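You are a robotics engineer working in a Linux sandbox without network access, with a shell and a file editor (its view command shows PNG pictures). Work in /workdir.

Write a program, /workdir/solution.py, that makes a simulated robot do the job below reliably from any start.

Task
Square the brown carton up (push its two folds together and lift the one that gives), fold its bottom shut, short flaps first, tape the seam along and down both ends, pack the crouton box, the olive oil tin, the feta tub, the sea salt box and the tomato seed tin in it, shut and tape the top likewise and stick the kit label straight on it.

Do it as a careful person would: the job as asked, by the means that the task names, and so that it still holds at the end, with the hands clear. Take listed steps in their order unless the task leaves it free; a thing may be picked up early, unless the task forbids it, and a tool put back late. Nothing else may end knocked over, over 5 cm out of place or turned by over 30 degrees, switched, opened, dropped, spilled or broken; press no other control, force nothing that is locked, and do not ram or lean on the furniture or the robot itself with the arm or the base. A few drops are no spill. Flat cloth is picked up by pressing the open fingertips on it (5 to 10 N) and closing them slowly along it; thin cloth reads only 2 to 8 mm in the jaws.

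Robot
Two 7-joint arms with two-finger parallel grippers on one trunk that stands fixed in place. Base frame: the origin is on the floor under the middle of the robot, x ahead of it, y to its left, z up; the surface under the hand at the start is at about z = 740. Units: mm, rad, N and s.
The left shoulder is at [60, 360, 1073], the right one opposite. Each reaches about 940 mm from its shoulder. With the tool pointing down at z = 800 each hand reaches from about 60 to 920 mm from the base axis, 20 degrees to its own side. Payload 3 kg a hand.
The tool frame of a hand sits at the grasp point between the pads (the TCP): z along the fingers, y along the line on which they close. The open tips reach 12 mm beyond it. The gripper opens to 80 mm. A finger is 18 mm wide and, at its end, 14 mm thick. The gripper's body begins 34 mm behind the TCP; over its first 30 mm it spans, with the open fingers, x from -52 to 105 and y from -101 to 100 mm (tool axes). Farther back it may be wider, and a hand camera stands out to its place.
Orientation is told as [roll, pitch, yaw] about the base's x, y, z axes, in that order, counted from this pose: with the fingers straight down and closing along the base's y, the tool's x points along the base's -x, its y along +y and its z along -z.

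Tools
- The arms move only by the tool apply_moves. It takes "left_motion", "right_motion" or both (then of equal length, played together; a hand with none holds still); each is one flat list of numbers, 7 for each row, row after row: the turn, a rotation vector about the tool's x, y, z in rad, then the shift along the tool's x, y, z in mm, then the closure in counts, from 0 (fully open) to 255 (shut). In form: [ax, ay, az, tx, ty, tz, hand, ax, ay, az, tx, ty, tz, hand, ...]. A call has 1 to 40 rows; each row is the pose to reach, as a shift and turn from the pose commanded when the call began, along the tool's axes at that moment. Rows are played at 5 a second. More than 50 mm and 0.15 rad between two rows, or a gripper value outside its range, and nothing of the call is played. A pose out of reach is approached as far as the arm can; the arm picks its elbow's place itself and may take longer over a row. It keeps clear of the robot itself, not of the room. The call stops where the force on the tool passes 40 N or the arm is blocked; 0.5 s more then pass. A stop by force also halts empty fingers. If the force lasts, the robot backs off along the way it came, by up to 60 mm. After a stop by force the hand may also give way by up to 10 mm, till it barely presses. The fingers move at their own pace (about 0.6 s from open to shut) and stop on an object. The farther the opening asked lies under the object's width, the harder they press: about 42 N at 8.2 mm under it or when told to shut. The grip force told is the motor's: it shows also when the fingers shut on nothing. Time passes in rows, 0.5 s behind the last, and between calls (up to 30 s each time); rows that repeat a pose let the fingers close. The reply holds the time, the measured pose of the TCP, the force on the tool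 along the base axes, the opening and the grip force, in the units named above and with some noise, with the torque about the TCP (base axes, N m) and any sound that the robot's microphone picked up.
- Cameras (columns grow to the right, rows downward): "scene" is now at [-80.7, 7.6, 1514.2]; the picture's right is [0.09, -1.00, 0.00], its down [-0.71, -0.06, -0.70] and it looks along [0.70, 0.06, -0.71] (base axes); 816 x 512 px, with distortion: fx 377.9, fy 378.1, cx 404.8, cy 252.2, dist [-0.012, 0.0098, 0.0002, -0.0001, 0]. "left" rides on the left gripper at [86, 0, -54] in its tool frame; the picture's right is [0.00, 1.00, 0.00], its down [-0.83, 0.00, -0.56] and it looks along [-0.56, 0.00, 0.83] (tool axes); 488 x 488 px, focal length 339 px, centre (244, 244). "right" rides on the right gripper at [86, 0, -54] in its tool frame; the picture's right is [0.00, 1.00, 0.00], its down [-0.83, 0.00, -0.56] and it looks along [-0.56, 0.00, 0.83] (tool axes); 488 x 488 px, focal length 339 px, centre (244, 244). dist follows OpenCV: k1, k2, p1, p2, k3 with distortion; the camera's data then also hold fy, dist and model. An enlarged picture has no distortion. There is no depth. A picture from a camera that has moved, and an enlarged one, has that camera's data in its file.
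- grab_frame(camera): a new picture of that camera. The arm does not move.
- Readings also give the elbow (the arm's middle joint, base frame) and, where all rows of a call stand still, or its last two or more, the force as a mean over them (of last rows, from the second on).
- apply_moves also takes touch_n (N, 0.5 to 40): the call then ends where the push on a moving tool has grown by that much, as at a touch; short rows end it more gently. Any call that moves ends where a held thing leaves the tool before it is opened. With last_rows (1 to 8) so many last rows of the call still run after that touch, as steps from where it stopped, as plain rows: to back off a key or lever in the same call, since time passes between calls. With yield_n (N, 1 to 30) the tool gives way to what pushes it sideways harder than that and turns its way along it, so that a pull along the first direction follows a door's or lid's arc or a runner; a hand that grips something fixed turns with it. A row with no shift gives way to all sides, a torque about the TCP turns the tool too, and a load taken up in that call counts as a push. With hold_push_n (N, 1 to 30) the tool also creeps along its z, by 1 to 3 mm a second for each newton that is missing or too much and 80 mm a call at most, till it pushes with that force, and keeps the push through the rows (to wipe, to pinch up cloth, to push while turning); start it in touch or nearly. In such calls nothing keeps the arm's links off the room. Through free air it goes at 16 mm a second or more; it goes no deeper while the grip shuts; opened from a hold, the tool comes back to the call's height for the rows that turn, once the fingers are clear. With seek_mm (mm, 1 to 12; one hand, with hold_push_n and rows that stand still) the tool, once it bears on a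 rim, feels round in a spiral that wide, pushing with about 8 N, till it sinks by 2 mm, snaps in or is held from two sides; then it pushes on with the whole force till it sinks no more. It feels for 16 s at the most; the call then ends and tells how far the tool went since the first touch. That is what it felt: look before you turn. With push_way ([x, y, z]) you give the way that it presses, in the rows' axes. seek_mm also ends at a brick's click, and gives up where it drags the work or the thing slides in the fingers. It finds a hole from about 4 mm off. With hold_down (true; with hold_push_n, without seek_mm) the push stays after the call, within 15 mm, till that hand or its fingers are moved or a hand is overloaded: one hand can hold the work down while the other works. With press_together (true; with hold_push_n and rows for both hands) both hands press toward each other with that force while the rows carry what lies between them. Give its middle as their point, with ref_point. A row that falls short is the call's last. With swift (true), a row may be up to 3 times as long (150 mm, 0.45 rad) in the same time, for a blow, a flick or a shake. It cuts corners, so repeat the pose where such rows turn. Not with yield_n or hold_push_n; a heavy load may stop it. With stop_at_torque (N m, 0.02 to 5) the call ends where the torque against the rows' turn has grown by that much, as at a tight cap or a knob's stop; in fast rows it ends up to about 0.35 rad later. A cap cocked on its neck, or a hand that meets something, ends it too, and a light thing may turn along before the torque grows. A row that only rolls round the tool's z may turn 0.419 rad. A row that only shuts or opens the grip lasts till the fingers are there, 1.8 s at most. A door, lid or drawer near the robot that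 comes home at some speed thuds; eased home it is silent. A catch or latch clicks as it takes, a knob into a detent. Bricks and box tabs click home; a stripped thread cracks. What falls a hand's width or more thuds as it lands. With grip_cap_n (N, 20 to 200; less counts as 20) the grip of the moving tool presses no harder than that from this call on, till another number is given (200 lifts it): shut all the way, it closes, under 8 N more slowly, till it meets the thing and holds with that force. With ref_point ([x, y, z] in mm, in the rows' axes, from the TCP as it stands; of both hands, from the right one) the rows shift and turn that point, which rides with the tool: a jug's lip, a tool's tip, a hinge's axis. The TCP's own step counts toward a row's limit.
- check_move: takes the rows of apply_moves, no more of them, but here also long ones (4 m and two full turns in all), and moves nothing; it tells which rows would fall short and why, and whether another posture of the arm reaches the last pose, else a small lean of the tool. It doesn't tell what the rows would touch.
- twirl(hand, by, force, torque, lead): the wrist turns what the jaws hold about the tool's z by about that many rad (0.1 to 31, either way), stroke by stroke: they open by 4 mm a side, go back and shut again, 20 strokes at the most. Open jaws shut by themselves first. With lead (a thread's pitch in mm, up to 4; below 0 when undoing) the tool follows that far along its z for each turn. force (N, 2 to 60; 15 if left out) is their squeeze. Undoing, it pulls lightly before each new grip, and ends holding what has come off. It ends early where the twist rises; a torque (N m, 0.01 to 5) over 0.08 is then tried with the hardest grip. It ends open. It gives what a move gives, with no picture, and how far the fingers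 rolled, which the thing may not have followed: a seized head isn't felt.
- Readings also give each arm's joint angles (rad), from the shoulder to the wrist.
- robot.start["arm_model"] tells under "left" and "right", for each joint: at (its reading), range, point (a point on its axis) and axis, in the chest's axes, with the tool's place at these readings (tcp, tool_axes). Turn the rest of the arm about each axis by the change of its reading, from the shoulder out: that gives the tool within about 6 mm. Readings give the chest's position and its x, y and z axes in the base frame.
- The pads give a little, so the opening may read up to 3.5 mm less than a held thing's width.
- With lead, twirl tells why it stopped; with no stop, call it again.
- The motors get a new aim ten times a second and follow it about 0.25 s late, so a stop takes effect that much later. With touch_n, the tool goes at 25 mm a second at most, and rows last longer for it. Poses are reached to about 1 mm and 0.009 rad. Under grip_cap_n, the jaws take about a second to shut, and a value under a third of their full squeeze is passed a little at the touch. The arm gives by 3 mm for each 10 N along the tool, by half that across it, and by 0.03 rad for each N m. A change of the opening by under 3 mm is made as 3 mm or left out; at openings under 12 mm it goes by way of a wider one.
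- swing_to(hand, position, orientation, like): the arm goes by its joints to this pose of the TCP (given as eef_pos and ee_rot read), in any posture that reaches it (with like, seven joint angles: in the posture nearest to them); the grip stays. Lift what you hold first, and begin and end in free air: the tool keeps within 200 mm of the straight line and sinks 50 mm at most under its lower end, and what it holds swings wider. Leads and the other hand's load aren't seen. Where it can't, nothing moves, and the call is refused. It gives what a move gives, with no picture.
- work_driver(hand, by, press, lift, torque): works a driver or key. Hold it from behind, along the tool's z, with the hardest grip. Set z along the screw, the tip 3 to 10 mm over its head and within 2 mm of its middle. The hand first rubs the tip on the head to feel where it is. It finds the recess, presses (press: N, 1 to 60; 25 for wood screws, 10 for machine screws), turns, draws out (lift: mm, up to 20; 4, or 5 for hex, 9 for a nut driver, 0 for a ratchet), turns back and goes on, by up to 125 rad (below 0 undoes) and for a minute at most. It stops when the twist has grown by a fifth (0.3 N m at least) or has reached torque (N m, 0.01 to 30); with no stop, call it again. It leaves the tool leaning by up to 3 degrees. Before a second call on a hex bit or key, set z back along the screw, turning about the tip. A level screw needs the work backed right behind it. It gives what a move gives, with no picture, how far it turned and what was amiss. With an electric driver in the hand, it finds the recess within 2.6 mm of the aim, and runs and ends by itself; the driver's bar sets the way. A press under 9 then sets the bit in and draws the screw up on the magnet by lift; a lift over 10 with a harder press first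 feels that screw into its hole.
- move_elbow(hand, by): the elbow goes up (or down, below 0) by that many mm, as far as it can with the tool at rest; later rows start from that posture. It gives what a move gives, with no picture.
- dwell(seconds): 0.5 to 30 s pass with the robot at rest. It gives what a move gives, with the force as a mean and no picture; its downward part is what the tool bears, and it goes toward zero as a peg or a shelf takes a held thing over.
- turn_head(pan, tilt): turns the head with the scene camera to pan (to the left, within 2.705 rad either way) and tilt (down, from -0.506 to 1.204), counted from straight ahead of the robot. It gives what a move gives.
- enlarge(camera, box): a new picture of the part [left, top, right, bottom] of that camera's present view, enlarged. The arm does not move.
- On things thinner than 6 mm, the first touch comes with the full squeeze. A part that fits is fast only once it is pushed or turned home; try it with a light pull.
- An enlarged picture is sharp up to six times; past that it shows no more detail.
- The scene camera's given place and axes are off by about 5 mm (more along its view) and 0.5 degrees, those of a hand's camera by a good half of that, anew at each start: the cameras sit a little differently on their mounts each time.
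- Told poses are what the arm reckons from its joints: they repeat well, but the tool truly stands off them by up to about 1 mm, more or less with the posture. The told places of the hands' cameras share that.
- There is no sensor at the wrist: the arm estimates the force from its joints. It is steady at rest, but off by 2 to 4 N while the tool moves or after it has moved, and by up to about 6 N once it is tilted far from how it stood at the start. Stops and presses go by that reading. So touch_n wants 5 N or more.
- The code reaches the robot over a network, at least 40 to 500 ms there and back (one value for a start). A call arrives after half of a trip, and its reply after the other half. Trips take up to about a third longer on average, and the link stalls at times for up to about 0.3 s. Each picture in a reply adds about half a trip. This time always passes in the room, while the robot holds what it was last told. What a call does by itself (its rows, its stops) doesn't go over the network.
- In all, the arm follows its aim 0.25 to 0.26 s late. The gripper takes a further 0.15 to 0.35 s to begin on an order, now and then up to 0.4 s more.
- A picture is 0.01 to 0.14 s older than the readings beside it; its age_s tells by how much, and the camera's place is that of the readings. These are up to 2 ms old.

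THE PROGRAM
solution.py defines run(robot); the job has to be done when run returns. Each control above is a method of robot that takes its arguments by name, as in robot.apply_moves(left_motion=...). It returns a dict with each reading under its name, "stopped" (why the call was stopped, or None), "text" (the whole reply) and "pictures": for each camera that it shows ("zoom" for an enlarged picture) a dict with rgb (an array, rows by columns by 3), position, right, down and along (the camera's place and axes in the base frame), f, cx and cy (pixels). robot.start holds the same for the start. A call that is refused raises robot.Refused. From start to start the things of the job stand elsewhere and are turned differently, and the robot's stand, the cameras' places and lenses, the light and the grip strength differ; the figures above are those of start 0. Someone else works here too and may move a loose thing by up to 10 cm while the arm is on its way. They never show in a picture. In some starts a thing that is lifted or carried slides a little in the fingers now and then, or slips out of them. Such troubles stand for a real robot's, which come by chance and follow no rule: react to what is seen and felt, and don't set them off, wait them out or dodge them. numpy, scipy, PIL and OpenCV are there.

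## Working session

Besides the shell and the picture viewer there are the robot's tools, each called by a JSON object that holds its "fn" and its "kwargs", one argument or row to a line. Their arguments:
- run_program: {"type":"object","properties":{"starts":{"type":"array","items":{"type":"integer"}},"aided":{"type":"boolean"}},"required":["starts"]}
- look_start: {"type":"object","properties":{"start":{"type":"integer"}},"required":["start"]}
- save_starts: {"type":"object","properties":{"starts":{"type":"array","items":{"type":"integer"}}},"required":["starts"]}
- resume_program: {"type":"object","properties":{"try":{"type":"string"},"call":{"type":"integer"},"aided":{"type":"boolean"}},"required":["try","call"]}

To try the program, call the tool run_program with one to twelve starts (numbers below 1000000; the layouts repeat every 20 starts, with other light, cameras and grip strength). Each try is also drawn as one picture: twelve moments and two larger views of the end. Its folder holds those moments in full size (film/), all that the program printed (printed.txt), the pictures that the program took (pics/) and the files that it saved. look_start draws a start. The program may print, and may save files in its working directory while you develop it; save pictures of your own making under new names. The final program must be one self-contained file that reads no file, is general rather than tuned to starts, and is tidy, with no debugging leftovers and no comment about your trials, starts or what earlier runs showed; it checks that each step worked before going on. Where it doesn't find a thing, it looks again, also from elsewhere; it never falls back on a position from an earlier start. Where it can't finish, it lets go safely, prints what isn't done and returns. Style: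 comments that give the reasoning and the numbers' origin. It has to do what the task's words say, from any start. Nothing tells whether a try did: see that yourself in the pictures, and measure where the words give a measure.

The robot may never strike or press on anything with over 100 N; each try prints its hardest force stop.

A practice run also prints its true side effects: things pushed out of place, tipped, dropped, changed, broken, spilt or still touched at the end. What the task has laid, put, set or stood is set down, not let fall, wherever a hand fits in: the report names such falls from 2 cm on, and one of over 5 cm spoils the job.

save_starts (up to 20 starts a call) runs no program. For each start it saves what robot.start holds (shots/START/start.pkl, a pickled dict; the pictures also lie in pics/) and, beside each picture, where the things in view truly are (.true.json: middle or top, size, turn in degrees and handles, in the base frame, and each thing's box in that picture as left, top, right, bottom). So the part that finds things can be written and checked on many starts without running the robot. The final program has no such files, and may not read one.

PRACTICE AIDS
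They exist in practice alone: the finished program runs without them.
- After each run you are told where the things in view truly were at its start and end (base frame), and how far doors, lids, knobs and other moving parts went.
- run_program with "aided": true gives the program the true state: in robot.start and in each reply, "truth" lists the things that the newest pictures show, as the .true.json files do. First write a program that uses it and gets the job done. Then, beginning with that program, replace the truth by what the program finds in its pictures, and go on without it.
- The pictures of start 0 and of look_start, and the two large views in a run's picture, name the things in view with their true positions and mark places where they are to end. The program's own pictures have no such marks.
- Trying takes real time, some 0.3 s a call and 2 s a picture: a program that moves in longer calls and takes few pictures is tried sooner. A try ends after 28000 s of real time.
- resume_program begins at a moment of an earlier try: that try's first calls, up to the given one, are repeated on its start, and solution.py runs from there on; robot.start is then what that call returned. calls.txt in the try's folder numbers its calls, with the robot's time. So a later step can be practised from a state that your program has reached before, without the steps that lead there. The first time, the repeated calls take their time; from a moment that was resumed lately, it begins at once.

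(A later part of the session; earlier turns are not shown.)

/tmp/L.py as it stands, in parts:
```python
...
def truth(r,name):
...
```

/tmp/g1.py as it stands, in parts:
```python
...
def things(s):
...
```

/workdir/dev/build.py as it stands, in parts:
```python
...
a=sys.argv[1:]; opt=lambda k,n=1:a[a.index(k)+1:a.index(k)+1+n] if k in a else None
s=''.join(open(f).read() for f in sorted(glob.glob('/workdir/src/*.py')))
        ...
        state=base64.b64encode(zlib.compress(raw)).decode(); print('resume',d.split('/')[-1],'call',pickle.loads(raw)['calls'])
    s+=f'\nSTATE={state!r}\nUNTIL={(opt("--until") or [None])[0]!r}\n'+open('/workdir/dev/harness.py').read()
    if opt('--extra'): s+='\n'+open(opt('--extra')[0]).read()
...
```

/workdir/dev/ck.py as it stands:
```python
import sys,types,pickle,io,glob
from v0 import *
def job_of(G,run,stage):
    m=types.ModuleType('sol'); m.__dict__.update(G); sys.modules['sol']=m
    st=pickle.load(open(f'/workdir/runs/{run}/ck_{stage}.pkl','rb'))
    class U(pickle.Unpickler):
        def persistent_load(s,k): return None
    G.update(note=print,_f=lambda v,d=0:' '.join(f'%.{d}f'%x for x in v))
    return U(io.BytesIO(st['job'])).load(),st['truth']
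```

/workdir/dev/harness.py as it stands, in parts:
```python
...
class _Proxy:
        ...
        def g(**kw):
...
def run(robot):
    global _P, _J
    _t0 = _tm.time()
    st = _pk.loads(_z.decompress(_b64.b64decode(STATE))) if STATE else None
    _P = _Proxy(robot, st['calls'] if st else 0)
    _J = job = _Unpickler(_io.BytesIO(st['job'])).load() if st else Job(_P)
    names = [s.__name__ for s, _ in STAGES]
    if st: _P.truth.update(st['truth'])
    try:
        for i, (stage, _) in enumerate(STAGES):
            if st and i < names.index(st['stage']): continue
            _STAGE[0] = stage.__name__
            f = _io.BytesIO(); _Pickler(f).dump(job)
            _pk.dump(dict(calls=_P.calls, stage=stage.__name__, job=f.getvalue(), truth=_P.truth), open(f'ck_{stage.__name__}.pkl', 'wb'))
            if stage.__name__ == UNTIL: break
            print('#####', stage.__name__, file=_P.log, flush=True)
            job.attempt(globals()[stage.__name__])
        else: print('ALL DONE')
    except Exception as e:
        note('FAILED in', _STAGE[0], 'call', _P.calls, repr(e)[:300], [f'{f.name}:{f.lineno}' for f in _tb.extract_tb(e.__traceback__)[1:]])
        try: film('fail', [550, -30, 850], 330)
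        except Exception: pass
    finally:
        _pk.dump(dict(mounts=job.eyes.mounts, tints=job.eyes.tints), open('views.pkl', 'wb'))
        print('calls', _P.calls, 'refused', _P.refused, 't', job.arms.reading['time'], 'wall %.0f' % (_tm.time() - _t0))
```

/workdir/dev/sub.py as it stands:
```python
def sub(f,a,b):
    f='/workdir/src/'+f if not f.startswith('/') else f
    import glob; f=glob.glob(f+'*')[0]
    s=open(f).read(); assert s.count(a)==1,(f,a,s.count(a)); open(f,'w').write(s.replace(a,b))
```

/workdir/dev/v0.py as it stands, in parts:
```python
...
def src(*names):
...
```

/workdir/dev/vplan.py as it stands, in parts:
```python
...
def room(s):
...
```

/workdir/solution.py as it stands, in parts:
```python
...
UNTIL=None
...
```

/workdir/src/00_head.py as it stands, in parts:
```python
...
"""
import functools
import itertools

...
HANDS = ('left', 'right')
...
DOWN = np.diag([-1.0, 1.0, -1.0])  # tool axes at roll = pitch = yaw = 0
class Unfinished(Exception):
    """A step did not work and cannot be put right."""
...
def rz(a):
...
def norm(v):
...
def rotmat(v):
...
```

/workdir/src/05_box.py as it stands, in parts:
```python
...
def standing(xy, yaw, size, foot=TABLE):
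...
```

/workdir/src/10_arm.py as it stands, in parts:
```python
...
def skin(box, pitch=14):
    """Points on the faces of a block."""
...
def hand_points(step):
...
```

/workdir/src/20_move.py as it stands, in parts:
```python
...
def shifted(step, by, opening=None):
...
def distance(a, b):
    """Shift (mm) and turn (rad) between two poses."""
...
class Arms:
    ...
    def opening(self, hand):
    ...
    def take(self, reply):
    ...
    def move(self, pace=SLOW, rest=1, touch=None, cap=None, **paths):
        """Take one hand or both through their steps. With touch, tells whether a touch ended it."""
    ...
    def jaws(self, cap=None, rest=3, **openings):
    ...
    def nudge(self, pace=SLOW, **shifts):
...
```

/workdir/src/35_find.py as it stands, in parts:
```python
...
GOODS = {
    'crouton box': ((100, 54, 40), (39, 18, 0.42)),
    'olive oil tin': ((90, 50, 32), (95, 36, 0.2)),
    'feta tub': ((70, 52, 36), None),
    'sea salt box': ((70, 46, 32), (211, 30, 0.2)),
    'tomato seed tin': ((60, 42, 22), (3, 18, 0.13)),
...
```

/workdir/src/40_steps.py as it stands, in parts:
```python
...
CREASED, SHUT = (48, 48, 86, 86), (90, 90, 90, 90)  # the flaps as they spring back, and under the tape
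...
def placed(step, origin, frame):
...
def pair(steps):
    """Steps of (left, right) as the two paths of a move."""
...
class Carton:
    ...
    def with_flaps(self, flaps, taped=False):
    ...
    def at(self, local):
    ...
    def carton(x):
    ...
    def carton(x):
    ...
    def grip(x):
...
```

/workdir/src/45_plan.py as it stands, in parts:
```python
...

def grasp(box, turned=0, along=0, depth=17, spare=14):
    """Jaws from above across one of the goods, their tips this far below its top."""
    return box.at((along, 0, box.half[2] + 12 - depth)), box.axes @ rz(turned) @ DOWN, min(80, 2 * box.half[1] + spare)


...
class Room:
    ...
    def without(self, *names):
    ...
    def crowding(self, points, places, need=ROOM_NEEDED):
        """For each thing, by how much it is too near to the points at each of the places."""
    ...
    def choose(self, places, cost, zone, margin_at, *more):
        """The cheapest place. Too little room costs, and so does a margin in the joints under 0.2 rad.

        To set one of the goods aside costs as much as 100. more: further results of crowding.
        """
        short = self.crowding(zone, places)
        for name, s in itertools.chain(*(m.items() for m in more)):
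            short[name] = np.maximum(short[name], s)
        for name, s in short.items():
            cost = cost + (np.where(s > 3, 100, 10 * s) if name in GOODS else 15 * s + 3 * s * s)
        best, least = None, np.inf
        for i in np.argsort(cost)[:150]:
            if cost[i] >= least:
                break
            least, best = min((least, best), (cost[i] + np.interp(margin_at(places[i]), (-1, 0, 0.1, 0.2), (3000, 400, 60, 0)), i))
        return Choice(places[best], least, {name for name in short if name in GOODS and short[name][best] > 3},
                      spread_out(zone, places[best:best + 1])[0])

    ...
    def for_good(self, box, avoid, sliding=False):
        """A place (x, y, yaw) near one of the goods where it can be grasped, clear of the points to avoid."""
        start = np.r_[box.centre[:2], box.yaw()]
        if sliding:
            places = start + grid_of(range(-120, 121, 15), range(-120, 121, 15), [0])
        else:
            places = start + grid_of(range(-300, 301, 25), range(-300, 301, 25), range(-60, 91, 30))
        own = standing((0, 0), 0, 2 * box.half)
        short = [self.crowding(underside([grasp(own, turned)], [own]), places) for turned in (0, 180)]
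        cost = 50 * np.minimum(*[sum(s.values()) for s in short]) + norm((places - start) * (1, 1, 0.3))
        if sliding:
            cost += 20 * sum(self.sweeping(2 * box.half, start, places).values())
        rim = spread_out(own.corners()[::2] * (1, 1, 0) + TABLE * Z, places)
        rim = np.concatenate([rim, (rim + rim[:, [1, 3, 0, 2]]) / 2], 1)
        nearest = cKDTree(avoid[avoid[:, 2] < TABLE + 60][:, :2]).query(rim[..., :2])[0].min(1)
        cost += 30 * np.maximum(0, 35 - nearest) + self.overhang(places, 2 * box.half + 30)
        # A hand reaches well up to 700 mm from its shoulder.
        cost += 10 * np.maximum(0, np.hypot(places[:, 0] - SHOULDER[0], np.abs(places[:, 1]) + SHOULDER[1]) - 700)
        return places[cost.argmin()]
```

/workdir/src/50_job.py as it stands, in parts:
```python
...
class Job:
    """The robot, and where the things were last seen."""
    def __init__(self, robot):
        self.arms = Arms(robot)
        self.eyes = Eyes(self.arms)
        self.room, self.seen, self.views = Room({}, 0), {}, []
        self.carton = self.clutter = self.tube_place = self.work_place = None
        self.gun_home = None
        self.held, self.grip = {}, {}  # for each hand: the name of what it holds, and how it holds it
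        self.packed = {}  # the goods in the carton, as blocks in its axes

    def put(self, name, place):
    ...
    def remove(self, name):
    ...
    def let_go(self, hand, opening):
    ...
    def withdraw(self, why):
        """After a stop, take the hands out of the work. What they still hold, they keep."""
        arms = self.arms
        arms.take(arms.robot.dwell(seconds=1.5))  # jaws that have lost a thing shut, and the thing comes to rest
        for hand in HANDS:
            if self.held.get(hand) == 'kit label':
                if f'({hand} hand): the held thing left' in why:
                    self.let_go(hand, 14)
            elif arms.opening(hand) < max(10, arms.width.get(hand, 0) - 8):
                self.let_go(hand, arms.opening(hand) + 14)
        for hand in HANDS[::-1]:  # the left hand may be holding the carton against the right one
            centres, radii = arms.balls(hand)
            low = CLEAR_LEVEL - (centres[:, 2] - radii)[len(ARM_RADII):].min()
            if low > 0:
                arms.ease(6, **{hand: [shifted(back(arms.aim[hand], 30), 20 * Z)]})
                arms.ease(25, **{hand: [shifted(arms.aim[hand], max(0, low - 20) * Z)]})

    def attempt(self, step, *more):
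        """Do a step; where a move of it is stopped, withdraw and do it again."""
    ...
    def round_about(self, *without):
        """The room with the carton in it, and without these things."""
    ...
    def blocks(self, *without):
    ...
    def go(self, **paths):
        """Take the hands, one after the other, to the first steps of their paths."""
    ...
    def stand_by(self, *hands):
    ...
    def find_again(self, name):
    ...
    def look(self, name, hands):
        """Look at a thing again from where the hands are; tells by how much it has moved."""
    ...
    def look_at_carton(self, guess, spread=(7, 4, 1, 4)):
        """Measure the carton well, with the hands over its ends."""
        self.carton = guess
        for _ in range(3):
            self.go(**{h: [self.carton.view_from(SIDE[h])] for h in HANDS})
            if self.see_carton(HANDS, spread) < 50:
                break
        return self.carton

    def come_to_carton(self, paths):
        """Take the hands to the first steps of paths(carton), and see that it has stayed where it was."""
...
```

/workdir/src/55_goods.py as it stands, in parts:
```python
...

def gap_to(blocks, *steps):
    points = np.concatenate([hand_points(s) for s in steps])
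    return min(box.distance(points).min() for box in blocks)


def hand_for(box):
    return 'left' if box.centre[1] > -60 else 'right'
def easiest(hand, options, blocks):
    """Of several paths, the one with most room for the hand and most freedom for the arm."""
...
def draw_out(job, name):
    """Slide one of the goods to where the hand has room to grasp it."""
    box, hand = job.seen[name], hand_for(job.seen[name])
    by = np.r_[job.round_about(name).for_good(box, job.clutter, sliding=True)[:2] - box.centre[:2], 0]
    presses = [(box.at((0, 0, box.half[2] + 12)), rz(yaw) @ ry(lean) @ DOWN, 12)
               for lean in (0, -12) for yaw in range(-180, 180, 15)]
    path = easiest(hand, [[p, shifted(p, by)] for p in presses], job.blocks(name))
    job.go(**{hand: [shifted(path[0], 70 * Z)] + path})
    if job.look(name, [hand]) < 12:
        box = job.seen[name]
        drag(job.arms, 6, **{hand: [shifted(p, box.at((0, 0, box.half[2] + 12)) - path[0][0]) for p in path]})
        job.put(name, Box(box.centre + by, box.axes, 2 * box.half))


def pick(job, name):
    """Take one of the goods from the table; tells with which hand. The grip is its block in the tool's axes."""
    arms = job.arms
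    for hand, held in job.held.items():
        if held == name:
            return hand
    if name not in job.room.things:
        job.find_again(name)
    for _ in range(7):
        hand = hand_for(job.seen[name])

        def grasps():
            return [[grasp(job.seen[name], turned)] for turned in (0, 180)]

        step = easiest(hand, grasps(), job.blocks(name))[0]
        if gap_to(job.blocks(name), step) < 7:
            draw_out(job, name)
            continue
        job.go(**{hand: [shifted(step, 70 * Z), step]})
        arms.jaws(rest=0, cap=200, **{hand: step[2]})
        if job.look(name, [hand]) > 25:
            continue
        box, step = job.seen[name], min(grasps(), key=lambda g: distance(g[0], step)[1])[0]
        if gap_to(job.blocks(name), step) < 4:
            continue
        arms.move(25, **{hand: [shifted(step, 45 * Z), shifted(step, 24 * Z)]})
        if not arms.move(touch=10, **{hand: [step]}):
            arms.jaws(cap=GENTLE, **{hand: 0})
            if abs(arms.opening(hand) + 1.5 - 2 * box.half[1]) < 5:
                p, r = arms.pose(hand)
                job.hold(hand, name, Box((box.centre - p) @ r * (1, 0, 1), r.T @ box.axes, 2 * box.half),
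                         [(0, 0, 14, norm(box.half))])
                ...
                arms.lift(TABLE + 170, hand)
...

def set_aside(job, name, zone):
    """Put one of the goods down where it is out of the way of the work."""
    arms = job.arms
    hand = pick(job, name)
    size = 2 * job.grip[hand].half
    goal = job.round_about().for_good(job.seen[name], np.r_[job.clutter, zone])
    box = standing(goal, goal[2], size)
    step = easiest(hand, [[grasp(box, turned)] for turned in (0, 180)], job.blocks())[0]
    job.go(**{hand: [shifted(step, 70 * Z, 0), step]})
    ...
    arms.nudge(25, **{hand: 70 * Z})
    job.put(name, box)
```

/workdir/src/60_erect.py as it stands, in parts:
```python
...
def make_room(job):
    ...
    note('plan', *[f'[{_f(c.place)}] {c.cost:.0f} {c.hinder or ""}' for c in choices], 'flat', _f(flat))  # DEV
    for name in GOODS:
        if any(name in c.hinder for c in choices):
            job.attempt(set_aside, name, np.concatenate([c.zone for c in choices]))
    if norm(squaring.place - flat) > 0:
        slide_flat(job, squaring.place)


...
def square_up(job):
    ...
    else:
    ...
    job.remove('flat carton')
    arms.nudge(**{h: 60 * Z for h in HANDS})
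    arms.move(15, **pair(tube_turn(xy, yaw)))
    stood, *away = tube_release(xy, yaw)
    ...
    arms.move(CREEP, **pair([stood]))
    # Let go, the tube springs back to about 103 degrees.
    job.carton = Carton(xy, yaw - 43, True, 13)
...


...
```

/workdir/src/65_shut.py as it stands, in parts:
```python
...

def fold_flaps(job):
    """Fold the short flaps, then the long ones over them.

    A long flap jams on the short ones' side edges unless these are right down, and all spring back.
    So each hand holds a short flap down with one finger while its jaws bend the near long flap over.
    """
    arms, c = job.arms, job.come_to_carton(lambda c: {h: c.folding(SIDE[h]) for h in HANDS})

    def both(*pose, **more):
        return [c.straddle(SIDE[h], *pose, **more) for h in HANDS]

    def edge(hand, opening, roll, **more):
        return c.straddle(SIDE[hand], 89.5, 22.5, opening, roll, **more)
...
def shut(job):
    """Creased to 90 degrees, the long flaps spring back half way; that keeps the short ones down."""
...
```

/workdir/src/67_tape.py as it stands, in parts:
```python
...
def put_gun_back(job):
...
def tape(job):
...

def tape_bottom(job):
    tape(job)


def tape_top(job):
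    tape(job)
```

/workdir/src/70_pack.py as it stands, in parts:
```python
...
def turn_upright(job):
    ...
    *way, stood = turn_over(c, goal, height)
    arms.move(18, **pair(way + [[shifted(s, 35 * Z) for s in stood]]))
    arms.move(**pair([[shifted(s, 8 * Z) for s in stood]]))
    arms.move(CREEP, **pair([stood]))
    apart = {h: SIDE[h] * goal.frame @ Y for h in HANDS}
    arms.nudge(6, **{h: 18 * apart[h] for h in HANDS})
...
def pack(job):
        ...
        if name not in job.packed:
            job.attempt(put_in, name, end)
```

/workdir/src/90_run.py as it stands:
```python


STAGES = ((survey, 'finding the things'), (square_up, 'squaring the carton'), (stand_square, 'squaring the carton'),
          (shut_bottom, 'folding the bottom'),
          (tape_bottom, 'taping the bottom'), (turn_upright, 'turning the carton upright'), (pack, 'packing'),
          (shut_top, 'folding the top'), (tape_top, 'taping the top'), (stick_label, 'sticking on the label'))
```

```bash
cd /workdir; cat src/32_fit.py src/35_find.py
```

```text
def colour(view, points, hue, width, pale=0.2):
    """0 to 1: how well the picture has this hue at the points. Glare only takes saturation away."""
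    h, s, _ = view.hsv(points)
    return np.clip(2 - 2 * np.abs(wrap(h - hue)) / width, 0, 1) * np.clip(s / pale - 0.5, 0, 1)


def whiteness(view, points, dark=0.45):
    _, s, v = view.hsv(points)
    return np.clip(2.5 - s / 0.1, 0, 1) * np.clip((v - dark) / 0.2, 0, 1)


def mean_of_views(views, points, measure, boxes=()):
    """Mean of measure(view, points) over the pictures that show each point; 0 where none does."""
    total, count = np.zeros((2,) + points.shape[:-1], np.float32)
    for v in views:
        seen = v.shows(points, boxes)
        if seen.any():
            total[seen] += measure(v, points[seen])
            count += seen
    return total / np.maximum(count, 1)


def fit(model, guess, spread, views, others=(), pitch=7.0, rounds=(1, 0.3, 0.1)):
    """Lay a model's edges on the edges in the pictures.

    model(numbers) gives edges (pairs of ends) and the blocks that can hide them. The numbers are
    sought within about twice the spread. Returns them and the share of the seen edges that lie on
    an edge of a picture.
    """
    x, spread = np.array(guess, float), np.array(spread, float)
    rng = np.random.default_rng(0)
    ends = model(x)[0]
    counts = np.maximum(1, norm(ends[:, 1] - ends[:, 0]) // pitch).astype(int)
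    which = np.repeat(np.arange(len(ends)), counts)
    part = np.concatenate([(np.arange(n) + 0.5) / n for n in counts])[:, None]
    half, quality = 40, 0.0  # a profile across an edge has 2 * half + 1 samples

    def points(numbers):
        e, blocks = model(numbers)
        return e[which, 0] * (1 - part) + e[which, 1] * part, unit(e[which, 1] - e[which, 0]), blocks

    for scale in rounds:
        p, along, blocks = points(x)
        moved = [points(x + 0.01 * d)[0] for d in np.diag(spread * scale)]
        slopes, peaks, steps = [], [], []
        for v in views:
            seen = v.shows(p, list(blocks) + list(others))
            uv = v.project(p[seen])
            tangent = v.project(p[seen] + along[seen]) - uv
            # An edge seen end on tells nothing.
            long = norm(tangent) > 0.3 * v.f / norm(p[seen] - v.eye)
            if long.sum() < 4:
                continue
            seen[seen], uv, tangent = long, uv[long], unit(tangent[long])
            across = tangent[:, ::-1] * [1, -1]
            slope = np.stack([((v.project(m[seen]) - uv) * across).sum(1) for m in moved], 1) / 0.01
            step = max(0.25, 2.5 * np.percentile(norm(slope), 90) / half)
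            line = uv[:, None] + across[:, None] * (np.arange(-half, half + 1) * step)[:, None]
            shift = across[:, None] * max(0.8, step * 0.6)
            jump = sum(v.light(line + shift + t * tangent[:, None]) - v.light(line - shift + t * tangent[:, None])
                       for t in (-2, 0, 2)) / 3
            strength = norm(jump)
            crest = strength >= ndimage.maximum_filter1d(strength, 3, axis=1)
            peaks.append(crest * strength ** 2 / (strength ** 2 + 0.12 ** 2))
            slopes.append(slope / step)
            steps.append(np.full(len(slope), step))
        if not slopes:
            return x, 0.0
        slopes, peaks, steps = np.concatenate(slopes), np.concatenate(peaks), np.concatenate(steps)
        rows, reach = np.arange(len(slopes)), np.arange(-12, 13)
        width = 4.0 if scale == rounds[-1] else 2.5
        pull = np.exp(ndimage.grey_dilation(np.log(peaks + 1e-4), structure=-0.5 * (reach[None] / width) ** 2))
        pull[:, [0, -1]] = pull.mean()

        def score(d):
            at = np.clip(d @ slopes.T + half, 0, 2 * half - 1e-6)
            i = at.astype(int)
            return (pull[rows, i] * (i + 1 - at) + pull[rows, i + 1] * (at - i)).mean(1)

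        # Draw trials, then draw again round the best of them, ever closer.
        trials = np.r_[np.zeros((1, len(x))), rng.normal(0, 1, (500 if scale == 1 else 150, len(x)))]
        for size in (0.4, 0.25, 0.15, 0.08, 0.04, 0.02):
            best = trials[np.argsort(-score(trials))[:6]]
            trials = np.r_[best, np.repeat(best, 20, 0) + rng.normal(0, size, (120, len(x)))]
        scores = score(trials)
        x, quality = x + trials[scores.argmax()] * spread * scale, scores.max()
    return x, quality


# ---------------------------------------------------------------------------------------------
# The things of the job. Sizes were measured in pictures from several sides.

# Length, width and height; hue, its tolerance and the saturation that counts. Feta is white.
GOODS = {
    'crouton box': ((100, 54, 40), (39, 18, 0.42)),
    'olive oil tin': ((90, 50, 32), (95, 36, 0.2)),
    'feta tub': ((70, 52, 36), None),
    'sea salt box': ((70, 46, 32), (211, 30, 0.2)),
    'tomato seed tin': ((60, 42, 22), (3, 18, 0.13)),
}
WHOLE_TABLE = (220, 900, -760, 760)


def near(xy, reach):
    return xy[0] - reach, xy[0] + reach, xy[1] - reach, xy[1] + reach


def line(*points):
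    p = np.array(points, float)
    return np.stack([p[:-1], p[1:]], 1)


def ring(centre, radius, count):
    """A level circle as a polygon whose sides cut it evenly."""
    a = np.linspace(0, 360, count + 1)
    return line(*(np.array(centre) + radius / cos(180 / count) ** (2 / 3) * np.c_[cos(a), sin(a), 0 * a]))


def oblong(cells, middle, size):
    return (np.abs(cells - middle) - np.array(size) / 2).max(-1)


def match(layers, grid, reach, yaws, count=3):
    """The best places (x, y, yaw, score) for shapes that are filled and have a bare rim.

    layers: pairs of a map over the grid and a function that gives the distance from the shape.
    """
    step = grid[1, 0, 0] - grid[0, 0, 0]
    n = int((reach + 16) / step)
    cells = np.stack(np.meshgrid(*[np.arange(-n, n + 1) * step] * 2, indexing='ij'), -1)
    scores = np.zeros((len(yaws),) + grid.shape[:2], np.float32)
    for (i, yaw), (image, shape) in itertools.product(enumerate(yaws), layers):
        out = shape(cells @ rz(yaw)[:2, :2])
        fill, rim = out < 0, (out > 4) & (out < 16)
        kernel = (fill / fill.sum() - rim / rim.sum()).astype(np.float32)
        scores[i] += cv2.filter2D(image, -1, kernel, borderType=cv2.BORDER_CONSTANT) / len(layers)
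    best, turned, found = scores.max(0), scores.argmax(0), []
    for _ in range(count):
        i = np.unravel_index(best.argmax(), best.shape)
        found.append((*grid[i][:2], yaws[turned[i]], best[i]))
        best[norm(grid[..., :2] - grid[i][:2]) < 50] = -1
    return [f for f in found if f[3] > max(0.08, 0.25 * found[0][3])]


def best_fit(model, places, spread, views, others, least, turns=(0,), pitch=7.0):
    """The numbers (x, y, yaw) of the place where both colour and edges agree best, or None; and how well."""
    best, top = None, 0
    for place, extra in itertools.product(places, turns):
        x, quality = fit(model, np.add(place[:3], (0, 0, extra)), spread, views, others, pitch)
        filled = max(p[3] * (norm(x[:2] - p[:2]) < 40) for p in places)
        if DEBUG: DEBUG.append((quality, filled))  # DEV
        if quality > least and quality * min(filled / 0.2, 1) > top:
            best, top = x, quality * min(filled / 0.2, 1)
    return best, top


DEBUG = []  # DEV


def good_model(size, foot):
    def model(x):
        # Edges are rounded by about 1 mm, and a frame is printed 2.5 mm inside the top's outline.
        box = standing(x, x[2], np.subtract(size, (1.6, 1.6, 0.4)), foot)
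        frame = np.array([(1, 1), (1, -1), (-1, -1), (-1, 1), (1, 1)]) * (np.array(size[:2]) / 2 - 2.5)
        return np.concatenate([box.edges(), line(*box.at(np.c_[frame, [size[2] / 2] * 5]))]), [box]

    return model


def find_good(name, views, area, others=(), floor=TABLE):
    """The block of one of the goods, or None. It stands on whichever face, on the floor or on another of them.

    others: the blocks that can hide it. Those among them that are no bigger than the goods can bear it.
    """
    (length, width, height), hue = GOODS[name]
    bearers = [None]
    if floor > TABLE:
        bearers += [box for box in others if norm(box.half) < 62]
        if name == 'crouton box':
            hue = 29, 18, 0.65  # in the carton's brown light only its saturation tells it from the card
    best, top = None, 0
    for size in ((length, width, height), (length, height, width), (width, height, length)):
        for bearer in bearers:
            foot = top_of(bearer) if bearer else floor
            grid = plane_grid(*(near(bearer.centre, 90) if bearer else area), 4.0, foot + size[2])
            # Its sides have its colour too. They smear the top's outline one way and the foot's the other way.
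            image = sum(mean_of_views(views, grid - Z * down, (lambda v, p: colour(v, p, *hue)) if hue else whiteness,
                                      others) for down in (0, size[2] - 2)) / 2
            for box in others:
                image[box.distance(grid - Z * size[2] / 2) < -3] = 0
            places = match([(image, lambda c: oblong(c, 0, size[:2]))], grid, np.hypot(*size[:2]) / 2,
                           np.arange(0, 180, 10), 5)
            places = [p for p in places if floor == TABLE or p[3] > 0.2]  # the carton's shades pass for red
            # Glare on the top can shift the colour's middle, and a squat box can seem turned by a quarter.
            for spread in ((5, 5, 7), (10, 10, 9)):
                x, quality = best_fit(good_model(size, foot), places, spread, views, others, 0.48, (0, 90))
                quality += 0.05 * (size[2] == height)  # it seldom lies otherwise than flat
                if x is not None and quality > top and (not bearer or bearer.distance(np.r_[x[:2], foot - 5]) < 5):
                    best, top = standing(x, x[2], size, foot), quality
                if quality > 0.67:
                    break
        if top > 0.67:
            break
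    return best


# The flat carton in its own axes: the flaps for the bottom toward -x, the folds at y = +-206.5.
# Seen from above are a short wall (left of the slots at y = 35) and a long wall.
FLAT_EDGES = np.concatenate([
    line((-48, 206.5, 746), (48, 206.5, 746)), line((-48, -206.5, 752), (48, -206.5, 752)),
    *[line((55 * s, -202.6, 752.6), (137.3 * s, -202.6, 752.6), (137.3 * s, 33, 752.6), (55 * s, 33, 752.6))
      for s in (1, -1)],
    *[line((55 * s, 203, 747), (133.7 * s, 203, 747), (133.7 * s, 37, 752.6), (55 * s, 37, 752.6)) for s in (1, -1)]])


def flat_block(flat):
    return standing(flat, flat[2], (275, 413, 13))


def card(view, points):
    """Card is some 12 degrees yellower than the wood."""
    return colour(view, points, WOOD + 13, 9, 0.14)


def find_flat(views, area, others=()):
    """Middle and yaw of the flat carton, or None."""
    grid = plane_grid(*area, 6.0, TABLE + 10)
    image = mean_of_views(views, grid, card, others)
    places = match([(image, lambda c: oblong(c, 0, (272, 410)))], grid, 250, np.arange(-90, 90, 4), 2)
    return best_fit(lambda x: (FLAT_EDGES @ rz(x[2]).T + [x[0], x[1], 0], []), places, (7, 7, 2.5), views, others,
                    0.5, pitch=12)[0]


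# The tape gun lies on its side plate. Its axes: the origin in the middle of the roller, x from the
# handle to the roller, y toward the roll and the blade, z up from the plate.
GUN_LEVEL = TABLE + 29
ROLL = np.array([-105, 60.0])
HANDLE = Box((-230.5, 32.7, 0), np.eye(3), (129, 21, 30))
GUN_EDGES = np.concatenate([ring((*ROLL, 24.5), 37, 16), ring((*ROLL, 24.5), 54.3, 20), ring((0, 0, 26), 12.4, 8),
                            HANDLE.edges(False)])
GUN_BOXES = [Box((*ROLL, 0), rz(a), (101, 42, 50)) for a in (0, 45, 90, 135)] + [
    Box((*ROLL, 0), np.eye(3), (28, 28, 58)), Box(HANDLE.centre, np.eye(3), (132, 24, 34)),
    Box((-35, 15, 0), rz(-20), (100, 36, 54)), Box((-130, 35, -27), np.eye(3), (135, 50, 4))]

GUN_BALLS = np.array([[0, 0, 0, 35], [*ROLL, 0, 62], [-50, 25, 0, 45], [-220, 33, 0, 25], [-275, 33, 0, 25]])


def gun_boxes(origin, frame):
    return [Box(origin + frame @ b.centre, frame @ b.axes, 2 * b.half) for b in GUN_BOXES]


def find_gun(views, area, others=()):
    """The gun's origin and axes as it lies on the table, or None. Hub and handle are mint green."""
    grid = plane_grid(*area, 4.0, GUN_LEVEL + 20)
    image = mean_of_views(views, grid, lambda v, p: colour(v, p, 142, 36, 0.1), others)
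    layers = [(image, lambda c: norm(c) - 37), (image, lambda c: oblong(c, HANDLE.centre[:2] - ROLL, (129, 22)))]

    def origin(x):
        return np.array([x[0], x[1], GUN_LEVEL]) - rz(x[2]) @ [*ROLL, 0]

    def model(x):
        o, frame = origin(x), rz(x[2])
        return o + GUN_EDGES @ frame.T, [Box(o + frame @ HANDLE.centre, frame, 2 * HANDLE.half)]

    x = best_fit(model, match(layers, grid, 200, np.arange(-180, 180, 5), 2), (4, 4, 3), views, others, 0.45)[0]
    return None if x is None else (origin(x), rz(x[2]))


# The label lies on its feeder, x from its free end to its green band; the feeder's middle is 26 mm
# along x from the label's.
LABEL_LEVEL = TABLE + 75
LABEL_EDGES = np.concatenate([line((35, 38.5, 0), (-57.5, 38.5, 0), (-57.5, -38.5, 0), (35, -38.5, 0), (35, 38.5, 0)),
                              line((35, 38.5, 0), (57.5, 38.5, 0), (57.5, -38.5, 0), (35, -38.5, 0))])


def find_label(views, area, others=()):
    """Middle and yaw of the label on its feeder, or None."""
    grid = plane_grid(*area, 4.0, LABEL_LEVEL)
    layers = [(mean_of_views(views, grid, whiteness, others), lambda c: oblong(c, (-11, 0), (92, 76))),
              (mean_of_views(views, grid, lambda v, p: colour(v, p, 112, 40, 0.15), others),
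               lambda c: oblong(c, (46, 0), (22, 76)))]
    return best_fit(lambda x: (LABEL_EDGES @ rz(x[2]).T + [x[0], x[1], LABEL_LEVEL], []),
                    match(layers, grid, 70, np.arange(-180, 180, 8)), (4, 4, 5), views, others, 0.5)[0]


def label_boxes(label):
    """The label and its feeder."""
    return [standing(label, label[2], (116, 78, 3), LABEL_LEVEL - 2),
            standing(label[:2] + (rz(label[2]) @ [26, 0, 0])[:2], label[2], (118, 120, 75))]


def find_front(views, others):
    """x of the table's front edge. The scene camera also sees the lower edge of the 30 mm top."""
    def model(x):
        top = Box((x[0] + 300, 0, TABLE - 15), rz(x[1]), (600, 1000, 30))
        return np.concatenate([line(top.at((-300, -450, z)), top.at((-300, 450, z))) for z in (-15, 15)]), [top]

    return max((fit(model, (x, 0), (12, 0.5), views, others, 25, (1, 0.2)) for x in range(220, 500, 40)),
               key=lambda f: f[1])[0][0]


def leaflet_box(x):
    """The leaflet is an A3 sheet that leans back by 27 degrees; x tells its foot's middle and its yaw."""
    frame = rz(x[2]) @ ry(27)
    return Box(np.r_[x[:2], TABLE + 2] + frame @ (60, 0, 148.5), frame, (120, 420, 297))


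def find_leaflet(views, front):
    """The block of the leaflet and its stand, or None."""
    def model(x):
        return line(*leaflet_box(x).at(np.array([(-1, 1, 1), (-1, 1, -1), (-1, -1, -1), (-1, -1, 1), (-1, 1, 1)])
                                       * (60, 210, 148.5))), []

    # From the robot's head the sheet covers the table behind its foot. The wall, as white, is 700 mm back.
    grid = plane_grid(front + 250, front + 620, -600, 600, 8.0, TABLE)
    image = mean_of_views([v for v in views if v.camera == 'scene'], grid, lambda v, p: whiteness(v, p, 0.2))
    places = match([(image, lambda c: oblong(c, (30, 0), (60, 440)))], grid, 230, np.arange(-21, 22, 3), 6)
    x = best_fit(model, places, (8, 12, 2), views, (), 0.4, pitch=15)[0]
    return None if x is None else leaflet_box(x)


def find_clutter(views, known, front):
    """Points over the things on the table that are no part of the job: no picture shows wood there."""
    grid = plane_grid(front + 20, 900, -850, 850, 5.0, TABLE)
    bare, seen = np.zeros((2,) + grid.shape[:2], bool)
    for v in views:
        shown = v.shows(grid)
        _, s, light = v.hsv(grid)
        bare |= shown & (colour(v, grid, WOOD + 1, 9, 0.12) > 0.8) & (s < 0.6) & (light > 0.2)
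        seen |= shown
    for box in known:
        bare |= box.distance(grid + Z) < 25
    return grid[::2, ::2][ndimage.binary_opening(seen & ~bare, np.ones((5, 5)))[::2, ::2]]


# For each thing: how to find it, the blocks that it fills, and how far it reaches from the first one.
THINGS = {
    'flat carton': (find_flat, lambda flat: [flat_block(flat)], 260),
    'tape gun': (find_gun, lambda gun: gun_boxes(*gun), 210),
    'kit label': (find_label, label_boxes, 80),
    **{name: (functools.partial(find_good, name), lambda box: [box], 70) for name in GOODS},
}
```

```bash
cd /workdir; cat > /tmp/e.py <<'EOF'
from sub import sub
# tumbled goods
sub('35_', '''    others: the blocks that can hide it. Those among them that are no bigger than the goods can bear it.
    """''', '''    The block's second axis is the one to grasp it across. others: the blocks that can hide it. Those
    among them that are no bigger than the goods can bear it.
    """''')
sub('35_', "for size in ((length, width, height), (length, height, width), (width, height, length)):",
 "on_side = (length, height, width) if length > 75 else (height, length, width)\n    for size in ((length, width, height), on_side, (height, width, length)):")
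sub('45_', '''def grasp(box, turned=0, along=0, depth=17, spare=14):
    """Jaws from above across one of the goods, their tips this far below its top."""
    return box.at((along, 0, box.half[2] + 12 - depth)), box.axes @ rz(turned) @ DOWN, min(80, 2 * box.half[1] + spare)
''', '''def grasp(box, turned):
    """Jaws from above across one of the goods, with 7 mm to spare on each side and their tips 17 mm down it."""
    return box.at((0, 0, box.half[2] - 5)), box.axes @ rz(turned) @ DOWN, min(80, 2 * box.half[1] + 14)


def gap_to(blocks, *steps):
    points = np.concatenate([hand_points(s) for s in steps])
    return min(box.distance(points).min() for box in blocks)


def graspable(box, blocks):
    return max(gap_to(blocks, grasp(box, turned)) for turned in (0, 180)) >= 7
''')
sub('55_', '''def gap_to(blocks, *steps):
    points = np.concatenate([hand_points(s) for s in steps])
    return min(box.distance(points).min() for box in blocks)


''', '')
sub('45_', '''        To set one of the goods aside costs as much as 100. more: further results of crowding.''',
'''        To set one of the goods aside costs 100, or 200 if it is hard to get at. more: further results of crowding.''')
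sub('45_', '''            cost = cost + (np.where(s > 3, 100, 10 * s) if name in GOODS else 15 * s + 3 * s * s)
''', '''            if name in GOODS:
                cost = cost + np.where(s > 3, 200 - 100 * graspable(self.things[name][0], self.without(name).blocks()), 10 * s)
            else:
                cost = cost + 15 * s + 3 * s * s
''')
sub('45_', '''        """A place (x, y, yaw) near one of the goods where it can be grasped, clear of the points to avoid."""''',
'''        """One of the goods at a place nearby where it can be grasped, clear of the points to avoid."""''')
sub('45_', '''        return places[cost.argmin()]''', '''        best = places[cost.argmin()]
        return standing(best, best[2], 2 * box.half)''')
sub('55_', '''    """Slide one of the goods to where the hand has room to grasp it."""
    box, hand = job.seen[name], hand_for(job.seen[name])
    by = np.r_[job.round_about(name).for_good(box, job.clutter, sliding=True)[:2] - box.centre[:2], 0]
''', '''    """Slide one of the goods to where the hand has room to grasp it. If it is hemmed in, a neighbour goes first."""
    def slid(*without):
        """Where it would go without these things, and whether it could be grasped there."""
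        goal = job.round_about(name, *without).for_good(box, job.clutter, sliding=True)
        return goal, graspable(goal, job.blocks(name, *without))

    box, hand = job.seen[name], hand_for(job.seen[name])
    goal, helps = slid()
    if not helps:
        for other in sorted(GOODS.keys() & job.room.things.keys() - {name}, key=lambda n: norm(job.seen[n].centre - box.centre)):
            if graspable(job.seen[other], job.blocks(other)) and slid(other)[1]:
                return set_aside(job, other, skin(standing(box.centre, 0, (260, 260, 1))))
    by = goal.centre - box.centre
''')
sub('55_', '''def pick(job, name):''', '''def tipping(box, step):
    """The steps that tip a block from its side or end about a lower edge, well past its balance."""
    edge = box.centre - box.half[2] * Z - box.half[0] * step[1][:, 0]
    return [placed(shifted(step, -edge, 0), edge, rotmat(np.radians(a) * step[1][:, 1])) for a in range(11, 56, 11)]


def pick(job, name):''')
sub('55_', '''            return [[grasp(job.seen[name], turned)] for turned in (0, 180)]

        step = easiest(hand, grasps(), job.blocks(name))[0]
        if gap_to(job.blocks(name), step) < 7:
            draw_out(job, name)
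            continue
        job.go(**{hand: [shifted(step, 70 * Z), step]})
        arms.jaws(rest=0, cap=200, **{hand: step[2]})
        if job.look(name, [hand]) > 25:
            continue
        box, step = job.seen[name], min(grasps(), key=lambda g: distance(g[0], step)[1])[0]
        if gap_to(job.blocks(name), step) < 4:
            continue
''', '''            """What has fallen on its side or end is laid flat, unless it fits into the carton as it is."""
            box = job.seen[name]
            steps = [grasp(box, turned) for turned in (0, 180)]
            return [[step] + tipping(box, step) * int(box.half[2] > box.half[0]) for step in steps]

        path = easiest(hand, grasps(), job.blocks(name))
        if gap_to(job.blocks(name), path[0]) < 7:
            draw_out(job, name)
            continue
        job.go(**{hand: [shifted(path[0], 70 * Z)] + path})
        arms.jaws(rest=0, cap=200, **{hand: path[0][2]})
        if job.look(name, [hand]) > 25:
            continue
        box, (step, *tips) = job.seen[name], min(grasps(), key=lambda g: distance(g[0], path[0])[1])
        if gap_to(job.blocks(name), step) < 4:
            continue
''')
sub('55_', '''            if abs(arms.opening(hand) + 1.5 - 2 * box.half[1]) < 5:
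''', '''            if tips:
                arms.move(6, **{hand: tips})
                job.remove(name)
            elif abs(arms.opening(hand) + 1.5 - 2 * box.half[1]) < 5:
''')
sub('55_', '''    if name not in job.room.things:
        job.find_again(name)
    for _ in range(7):
        hand = hand_for(job.seen[name])
''', '''    for _ in range(8):
        if name not in job.room.things:
            job.find_again(name)
        hand = hand_for(job.seen[name])
''')
sub('55_', '''def set_aside(job, name, zone):
    """Put one of the goods down where it is out of the way of the work."""
    arms = job.arms
    hand = pick(job, name)
    size = 2 * job.grip[hand].half
    goal = job.round_about().for_good(job.seen[name], np.r_[job.clutter, zone])
    box = standing(goal, goal[2], size)
''', '''def set_aside(job, name, *avoid):
    """Put one of the goods down where it is out of the way of the work, and of further points to avoid."""
    arms = job.arms
    hand = pick(job, name)
    box = job.round_about().for_good(job.seen[name], np.concatenate([job.clutter, *job.zones, *avoid]))
''')
sub('55_', '''    job.put(name, box)
''', '''    job.put(name, box)


def clear_for(job, *choices):
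    job.zones = [choice.zone for choice in choices]
    for name in GOODS:
        if any(name in choice.hinder for choice in choices):
            job.attempt(set_aside, name)
''')
sub('60_', '''    for name in GOODS:
        if any(name in c.hinder for c in choices):
            job.attempt(set_aside, name, np.concatenate([c.zone for c in choices]))
''', '''    clear_for(job, *choices)
''')
sub('70_', '''    for name in GOODS:
        if name in before.hinder | after.hinder:
            job.attempt(set_aside, name, np.r_[before.zone, after.zone])
''', '''    clear_for(job, before, after)
''')
sub('50_', '''        self.gun_home = None
''', '''        self.gun_home = None
        self.zones = []  # points that the hands and the carton are going to need
        self.aloft = False  # whether the carton is in the air between the hands
''')
sub('50_', '''        arms.take(arms.robot.dwell(seconds=1.5))  # jaws''', '''        if self.aloft:
            self.aloft = False
            arms.move(touch=8, **{h: [shifted(arms.aim[h], -160 * Z)] for h in HANDS})
        arms.take(arms.robot.dwell(seconds=1.5))  # jaws''')
sub('60_', '''    arms.nudge(**{h: 60 * Z for h in HANDS})
''', '''    job.aloft = True
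    arms.nudge(**{h: 60 * Z for h in HANDS})
''')
sub('60_', '''    # Let go, the tube springs''', '''    job.aloft = False
    # Let go, the tube springs''')
sub('70_', '''    arms.move(18, **pair(way''', '''    job.aloft = True
    arms.move(18, **pair(way''')
sub('70_', '''    apart = {h''', '''    job.aloft = False
    apart = {h''')
sub('65_', '''    fold_flaps(job)
    job.look_at_carton(job.carton.with_flaps(CREASED), (7, 4, 1, 7))


def shut_bottom(job):
    shut(job)


def shut_top(job):
    job.look_at_carton(job.carton)
    shut(job)
''', '''    for _ in range(3):
        fold_flaps(job)
        flaps = job.look_at_carton(job.carton.with_flaps(CREASED), (7, 4, 1, 7)).flaps
        if flaps[:2].min() > 30 and flaps[2:].min() > 70:
            return
    raise Unfinished('the flaps do not stay folded')
''')
sub('70_', '''            job.attempt(put_in, name, end)
''', '''            job.attempt(put_in, name, end)
    job.look_at_carton(job.carton)
''')
sub('67_', '''

def tape_bottom(job):
    tape(job)


def tape_top(job):
    tape(job)
''', '')
open('src/90_run.py','w').write('''

# ---------------------------------------------------------------------------------------------
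# The whole job

STAGES = ((survey, 'finding the things'), (square_up, 'opening the carton'), (stand_square, 'squaring it up'),
          (shut, 'folding the bottom'), (tape, 'taping the bottom'), (turn_upright, 'turning it upright'),
          (pack, 'packing'), (shut, 'folding the top'), (tape, 'taping the top'), (stick_label, 'sticking on the label'))


def give_up(job):
    """Set down what the hands hold, and take them out of the work."""
    job.withdraw('')
    for hand, name in list(job.held.items()):
        if name == 'tape gun':
            put_gun_back(job)
        elif name in GOODS:
            set_aside(job, name)
        else:
            job.let_go(hand, 40)
    job.stand_by(*HANDS)


def run(robot):
    job = Job(robot)
    for i, (stage, _) in enumerate(STAGES):
        try:
            job.attempt(stage)
        except Unfinished as why:
            print(f'Not done ({why}):', ', '.join(words for _, words in STAGES[i:]))
            with contextlib.suppress(Unfinished):
                job.attempt(give_up)
            return
    print('The carton is packed, taped and labelled.')
''')
sub('00_', 'import functools\n', 'import contextlib\nimport functools\n')
import re
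h=open('dev/harness.py').read()
h=h.replace("names = [s.__name__ for s, _ in STAGES]","names = 'survey square_up stand_square shut_bottom tape_bottom turn_upright pack shut_top tape_top stick_label'.split()")
h=h.replace("_STAGE[0] = stage.__name__","_STAGE[0] = names[i]").replace("stage=stage.__name__","stage=names[i]").replace("f'ck_{stage.__name__}.pkl'","f'ck_{names[i]}.pkl'").replace("if stage.__name__ == UNTIL","if names[i] == UNTIL").replace("print('#####', stage.__name__,","print('#####', names[i],")
h=h.replace("""    if st: _P.truth.update(st['truth'])
""","""    if st: _P.truth.update(st['truth']); job.__dict__ = {**Job(_P).__dict__, **job.__dict__}
""")
open('dev/harness.py','w').write(h)
EOF
./py /tmp/e.py; sed -n '/^def draw_out/,/^def tipping/p' src/55_goods.py; cat dev/build.py; cat > /tmp/t3.py <<'EOF'
from ck import *
G=src(); globals().update(G); np.set_printoptions(precision=1,suppress=True,linewidth=200)
job,T=job_of(G,'080_start13','square_up'); job.zones=[]
G['set_aside']=lambda *a: print('aside',a[1])
draw_out(job,'sea salt box')
EOF
./py /tmp/t3.py; ./py dev/plan_all.py 13 6
```

```text
def draw_out(job, name):
    """Slide one of the goods to where the hand has room to grasp it. If it is hemmed in, a neighbour goes first."""
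    def slid(*without):
        """Where it would go without these things, and whether it could be grasped there."""
        goal = job.round_about(name, *without).for_good(box, job.clutter, sliding=True)
        return goal, graspable(goal, job.blocks(name, *without))

    box, hand = job.seen[name], hand_for(job.seen[name])
    goal, helps = slid()
    if not helps:
        for other in sorted(GOODS.keys() & job.room.things.keys() - {name}, key=lambda n: norm(job.seen[n].centre - box.centre)):
            if graspable(job.seen[other], job.blocks(other)) and slid(other)[1]:
                return set_aside(job, other, skin(standing(box.centre, 0, (260, 260, 1))))
    by = goal.centre - box.centre
    presses = [(box.at((0, 0, box.half[2] + 12)), rz(yaw) @ ry(lean) @ DOWN, 12)
               for lean in (0, -12) for yaw in range(-180, 180, 15)]
    path = easiest(hand, [[p, shifted(p, by)] for p in presses], job.blocks(name))
    job.go(**{hand: [shifted(path[0], 70 * Z)] + path})
    if job.look(name, [hand]) < 12:
        box = job.seen[name]
        drag(job.arms, 6, **{hand: [shifted(p, box.at((0, 0, box.half[2] + 12)) - path[0][0]) for p in path]})
        job.put(name, Box(box.centre + by, box.axes, 2 * box.half))


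def tipping(box, step):
"""build.py [--final] [--from RUN_DIR STAGE] [--until STAGE] [--extra FILE] [--set PYTHON]"""
import sys,glob,base64,zlib,pickle
a=sys.argv[1:]; opt=lambda k,n=1:a[a.index(k)+1:a.index(k)+1+n] if k in a else None
s=''.join(open(f).read() for f in sorted(glob.glob('/workdir/src/*.py')))
if '--final' in a: s=''.join(l for l in s.splitlines(True) if not l.rstrip().endswith('# DEV'))
else:
    state=None
    if opt('--from',2):
        run,stage=opt('--from',2); d=glob.glob(f'/workdir/runs/{run}*')[0]; raw=open(f'{d}/ck_{stage}.pkl','rb').read()
        state=base64.b64encode(zlib.compress(raw)).decode(); print('resume',d.split('/')[-1],'call',pickle.loads(raw)['calls'])
    s+=f'\nSTATE={state!r}\nUNTIL={(opt("--until") or [None])[0]!r}\n'+open('/workdir/dev/harness.py').read()
    if opt('--extra'): s+='\n'+open(opt('--extra')[0]).read()
    if opt('--set'): s+='\n'+opt('--set')[0]+'\n'
compile(s,'solution.py','exec'); open('/workdir/solution.py','w').write(s)
aside crouton box
13 865 [430 -100 8] 198 ['crouton'] [530 -80 30] 25  [530 0 25] 77  [530 -80 30] 15  tm 0.20 0.11 30s
6 850 [518 88 8] 265 ['salt', 'crouton'] [590 0 25] 5  [610 0 20] 5  [570 0 30] 16  tm 0.24 0.20 10s
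```

```bash
cd /workdir; cat > /tmp/e.py <<'EOF'
from sub import sub
sub('55_', "return set_aside(job, other, skin(", "return job.attempt(set_aside, other, skin(")
EOF
./py /tmp/e.py; ./py dev/build.py; ./py -m pyflakes solution.py 2>&1 | head
```

```text
python3.13: No module named pyflakes
```

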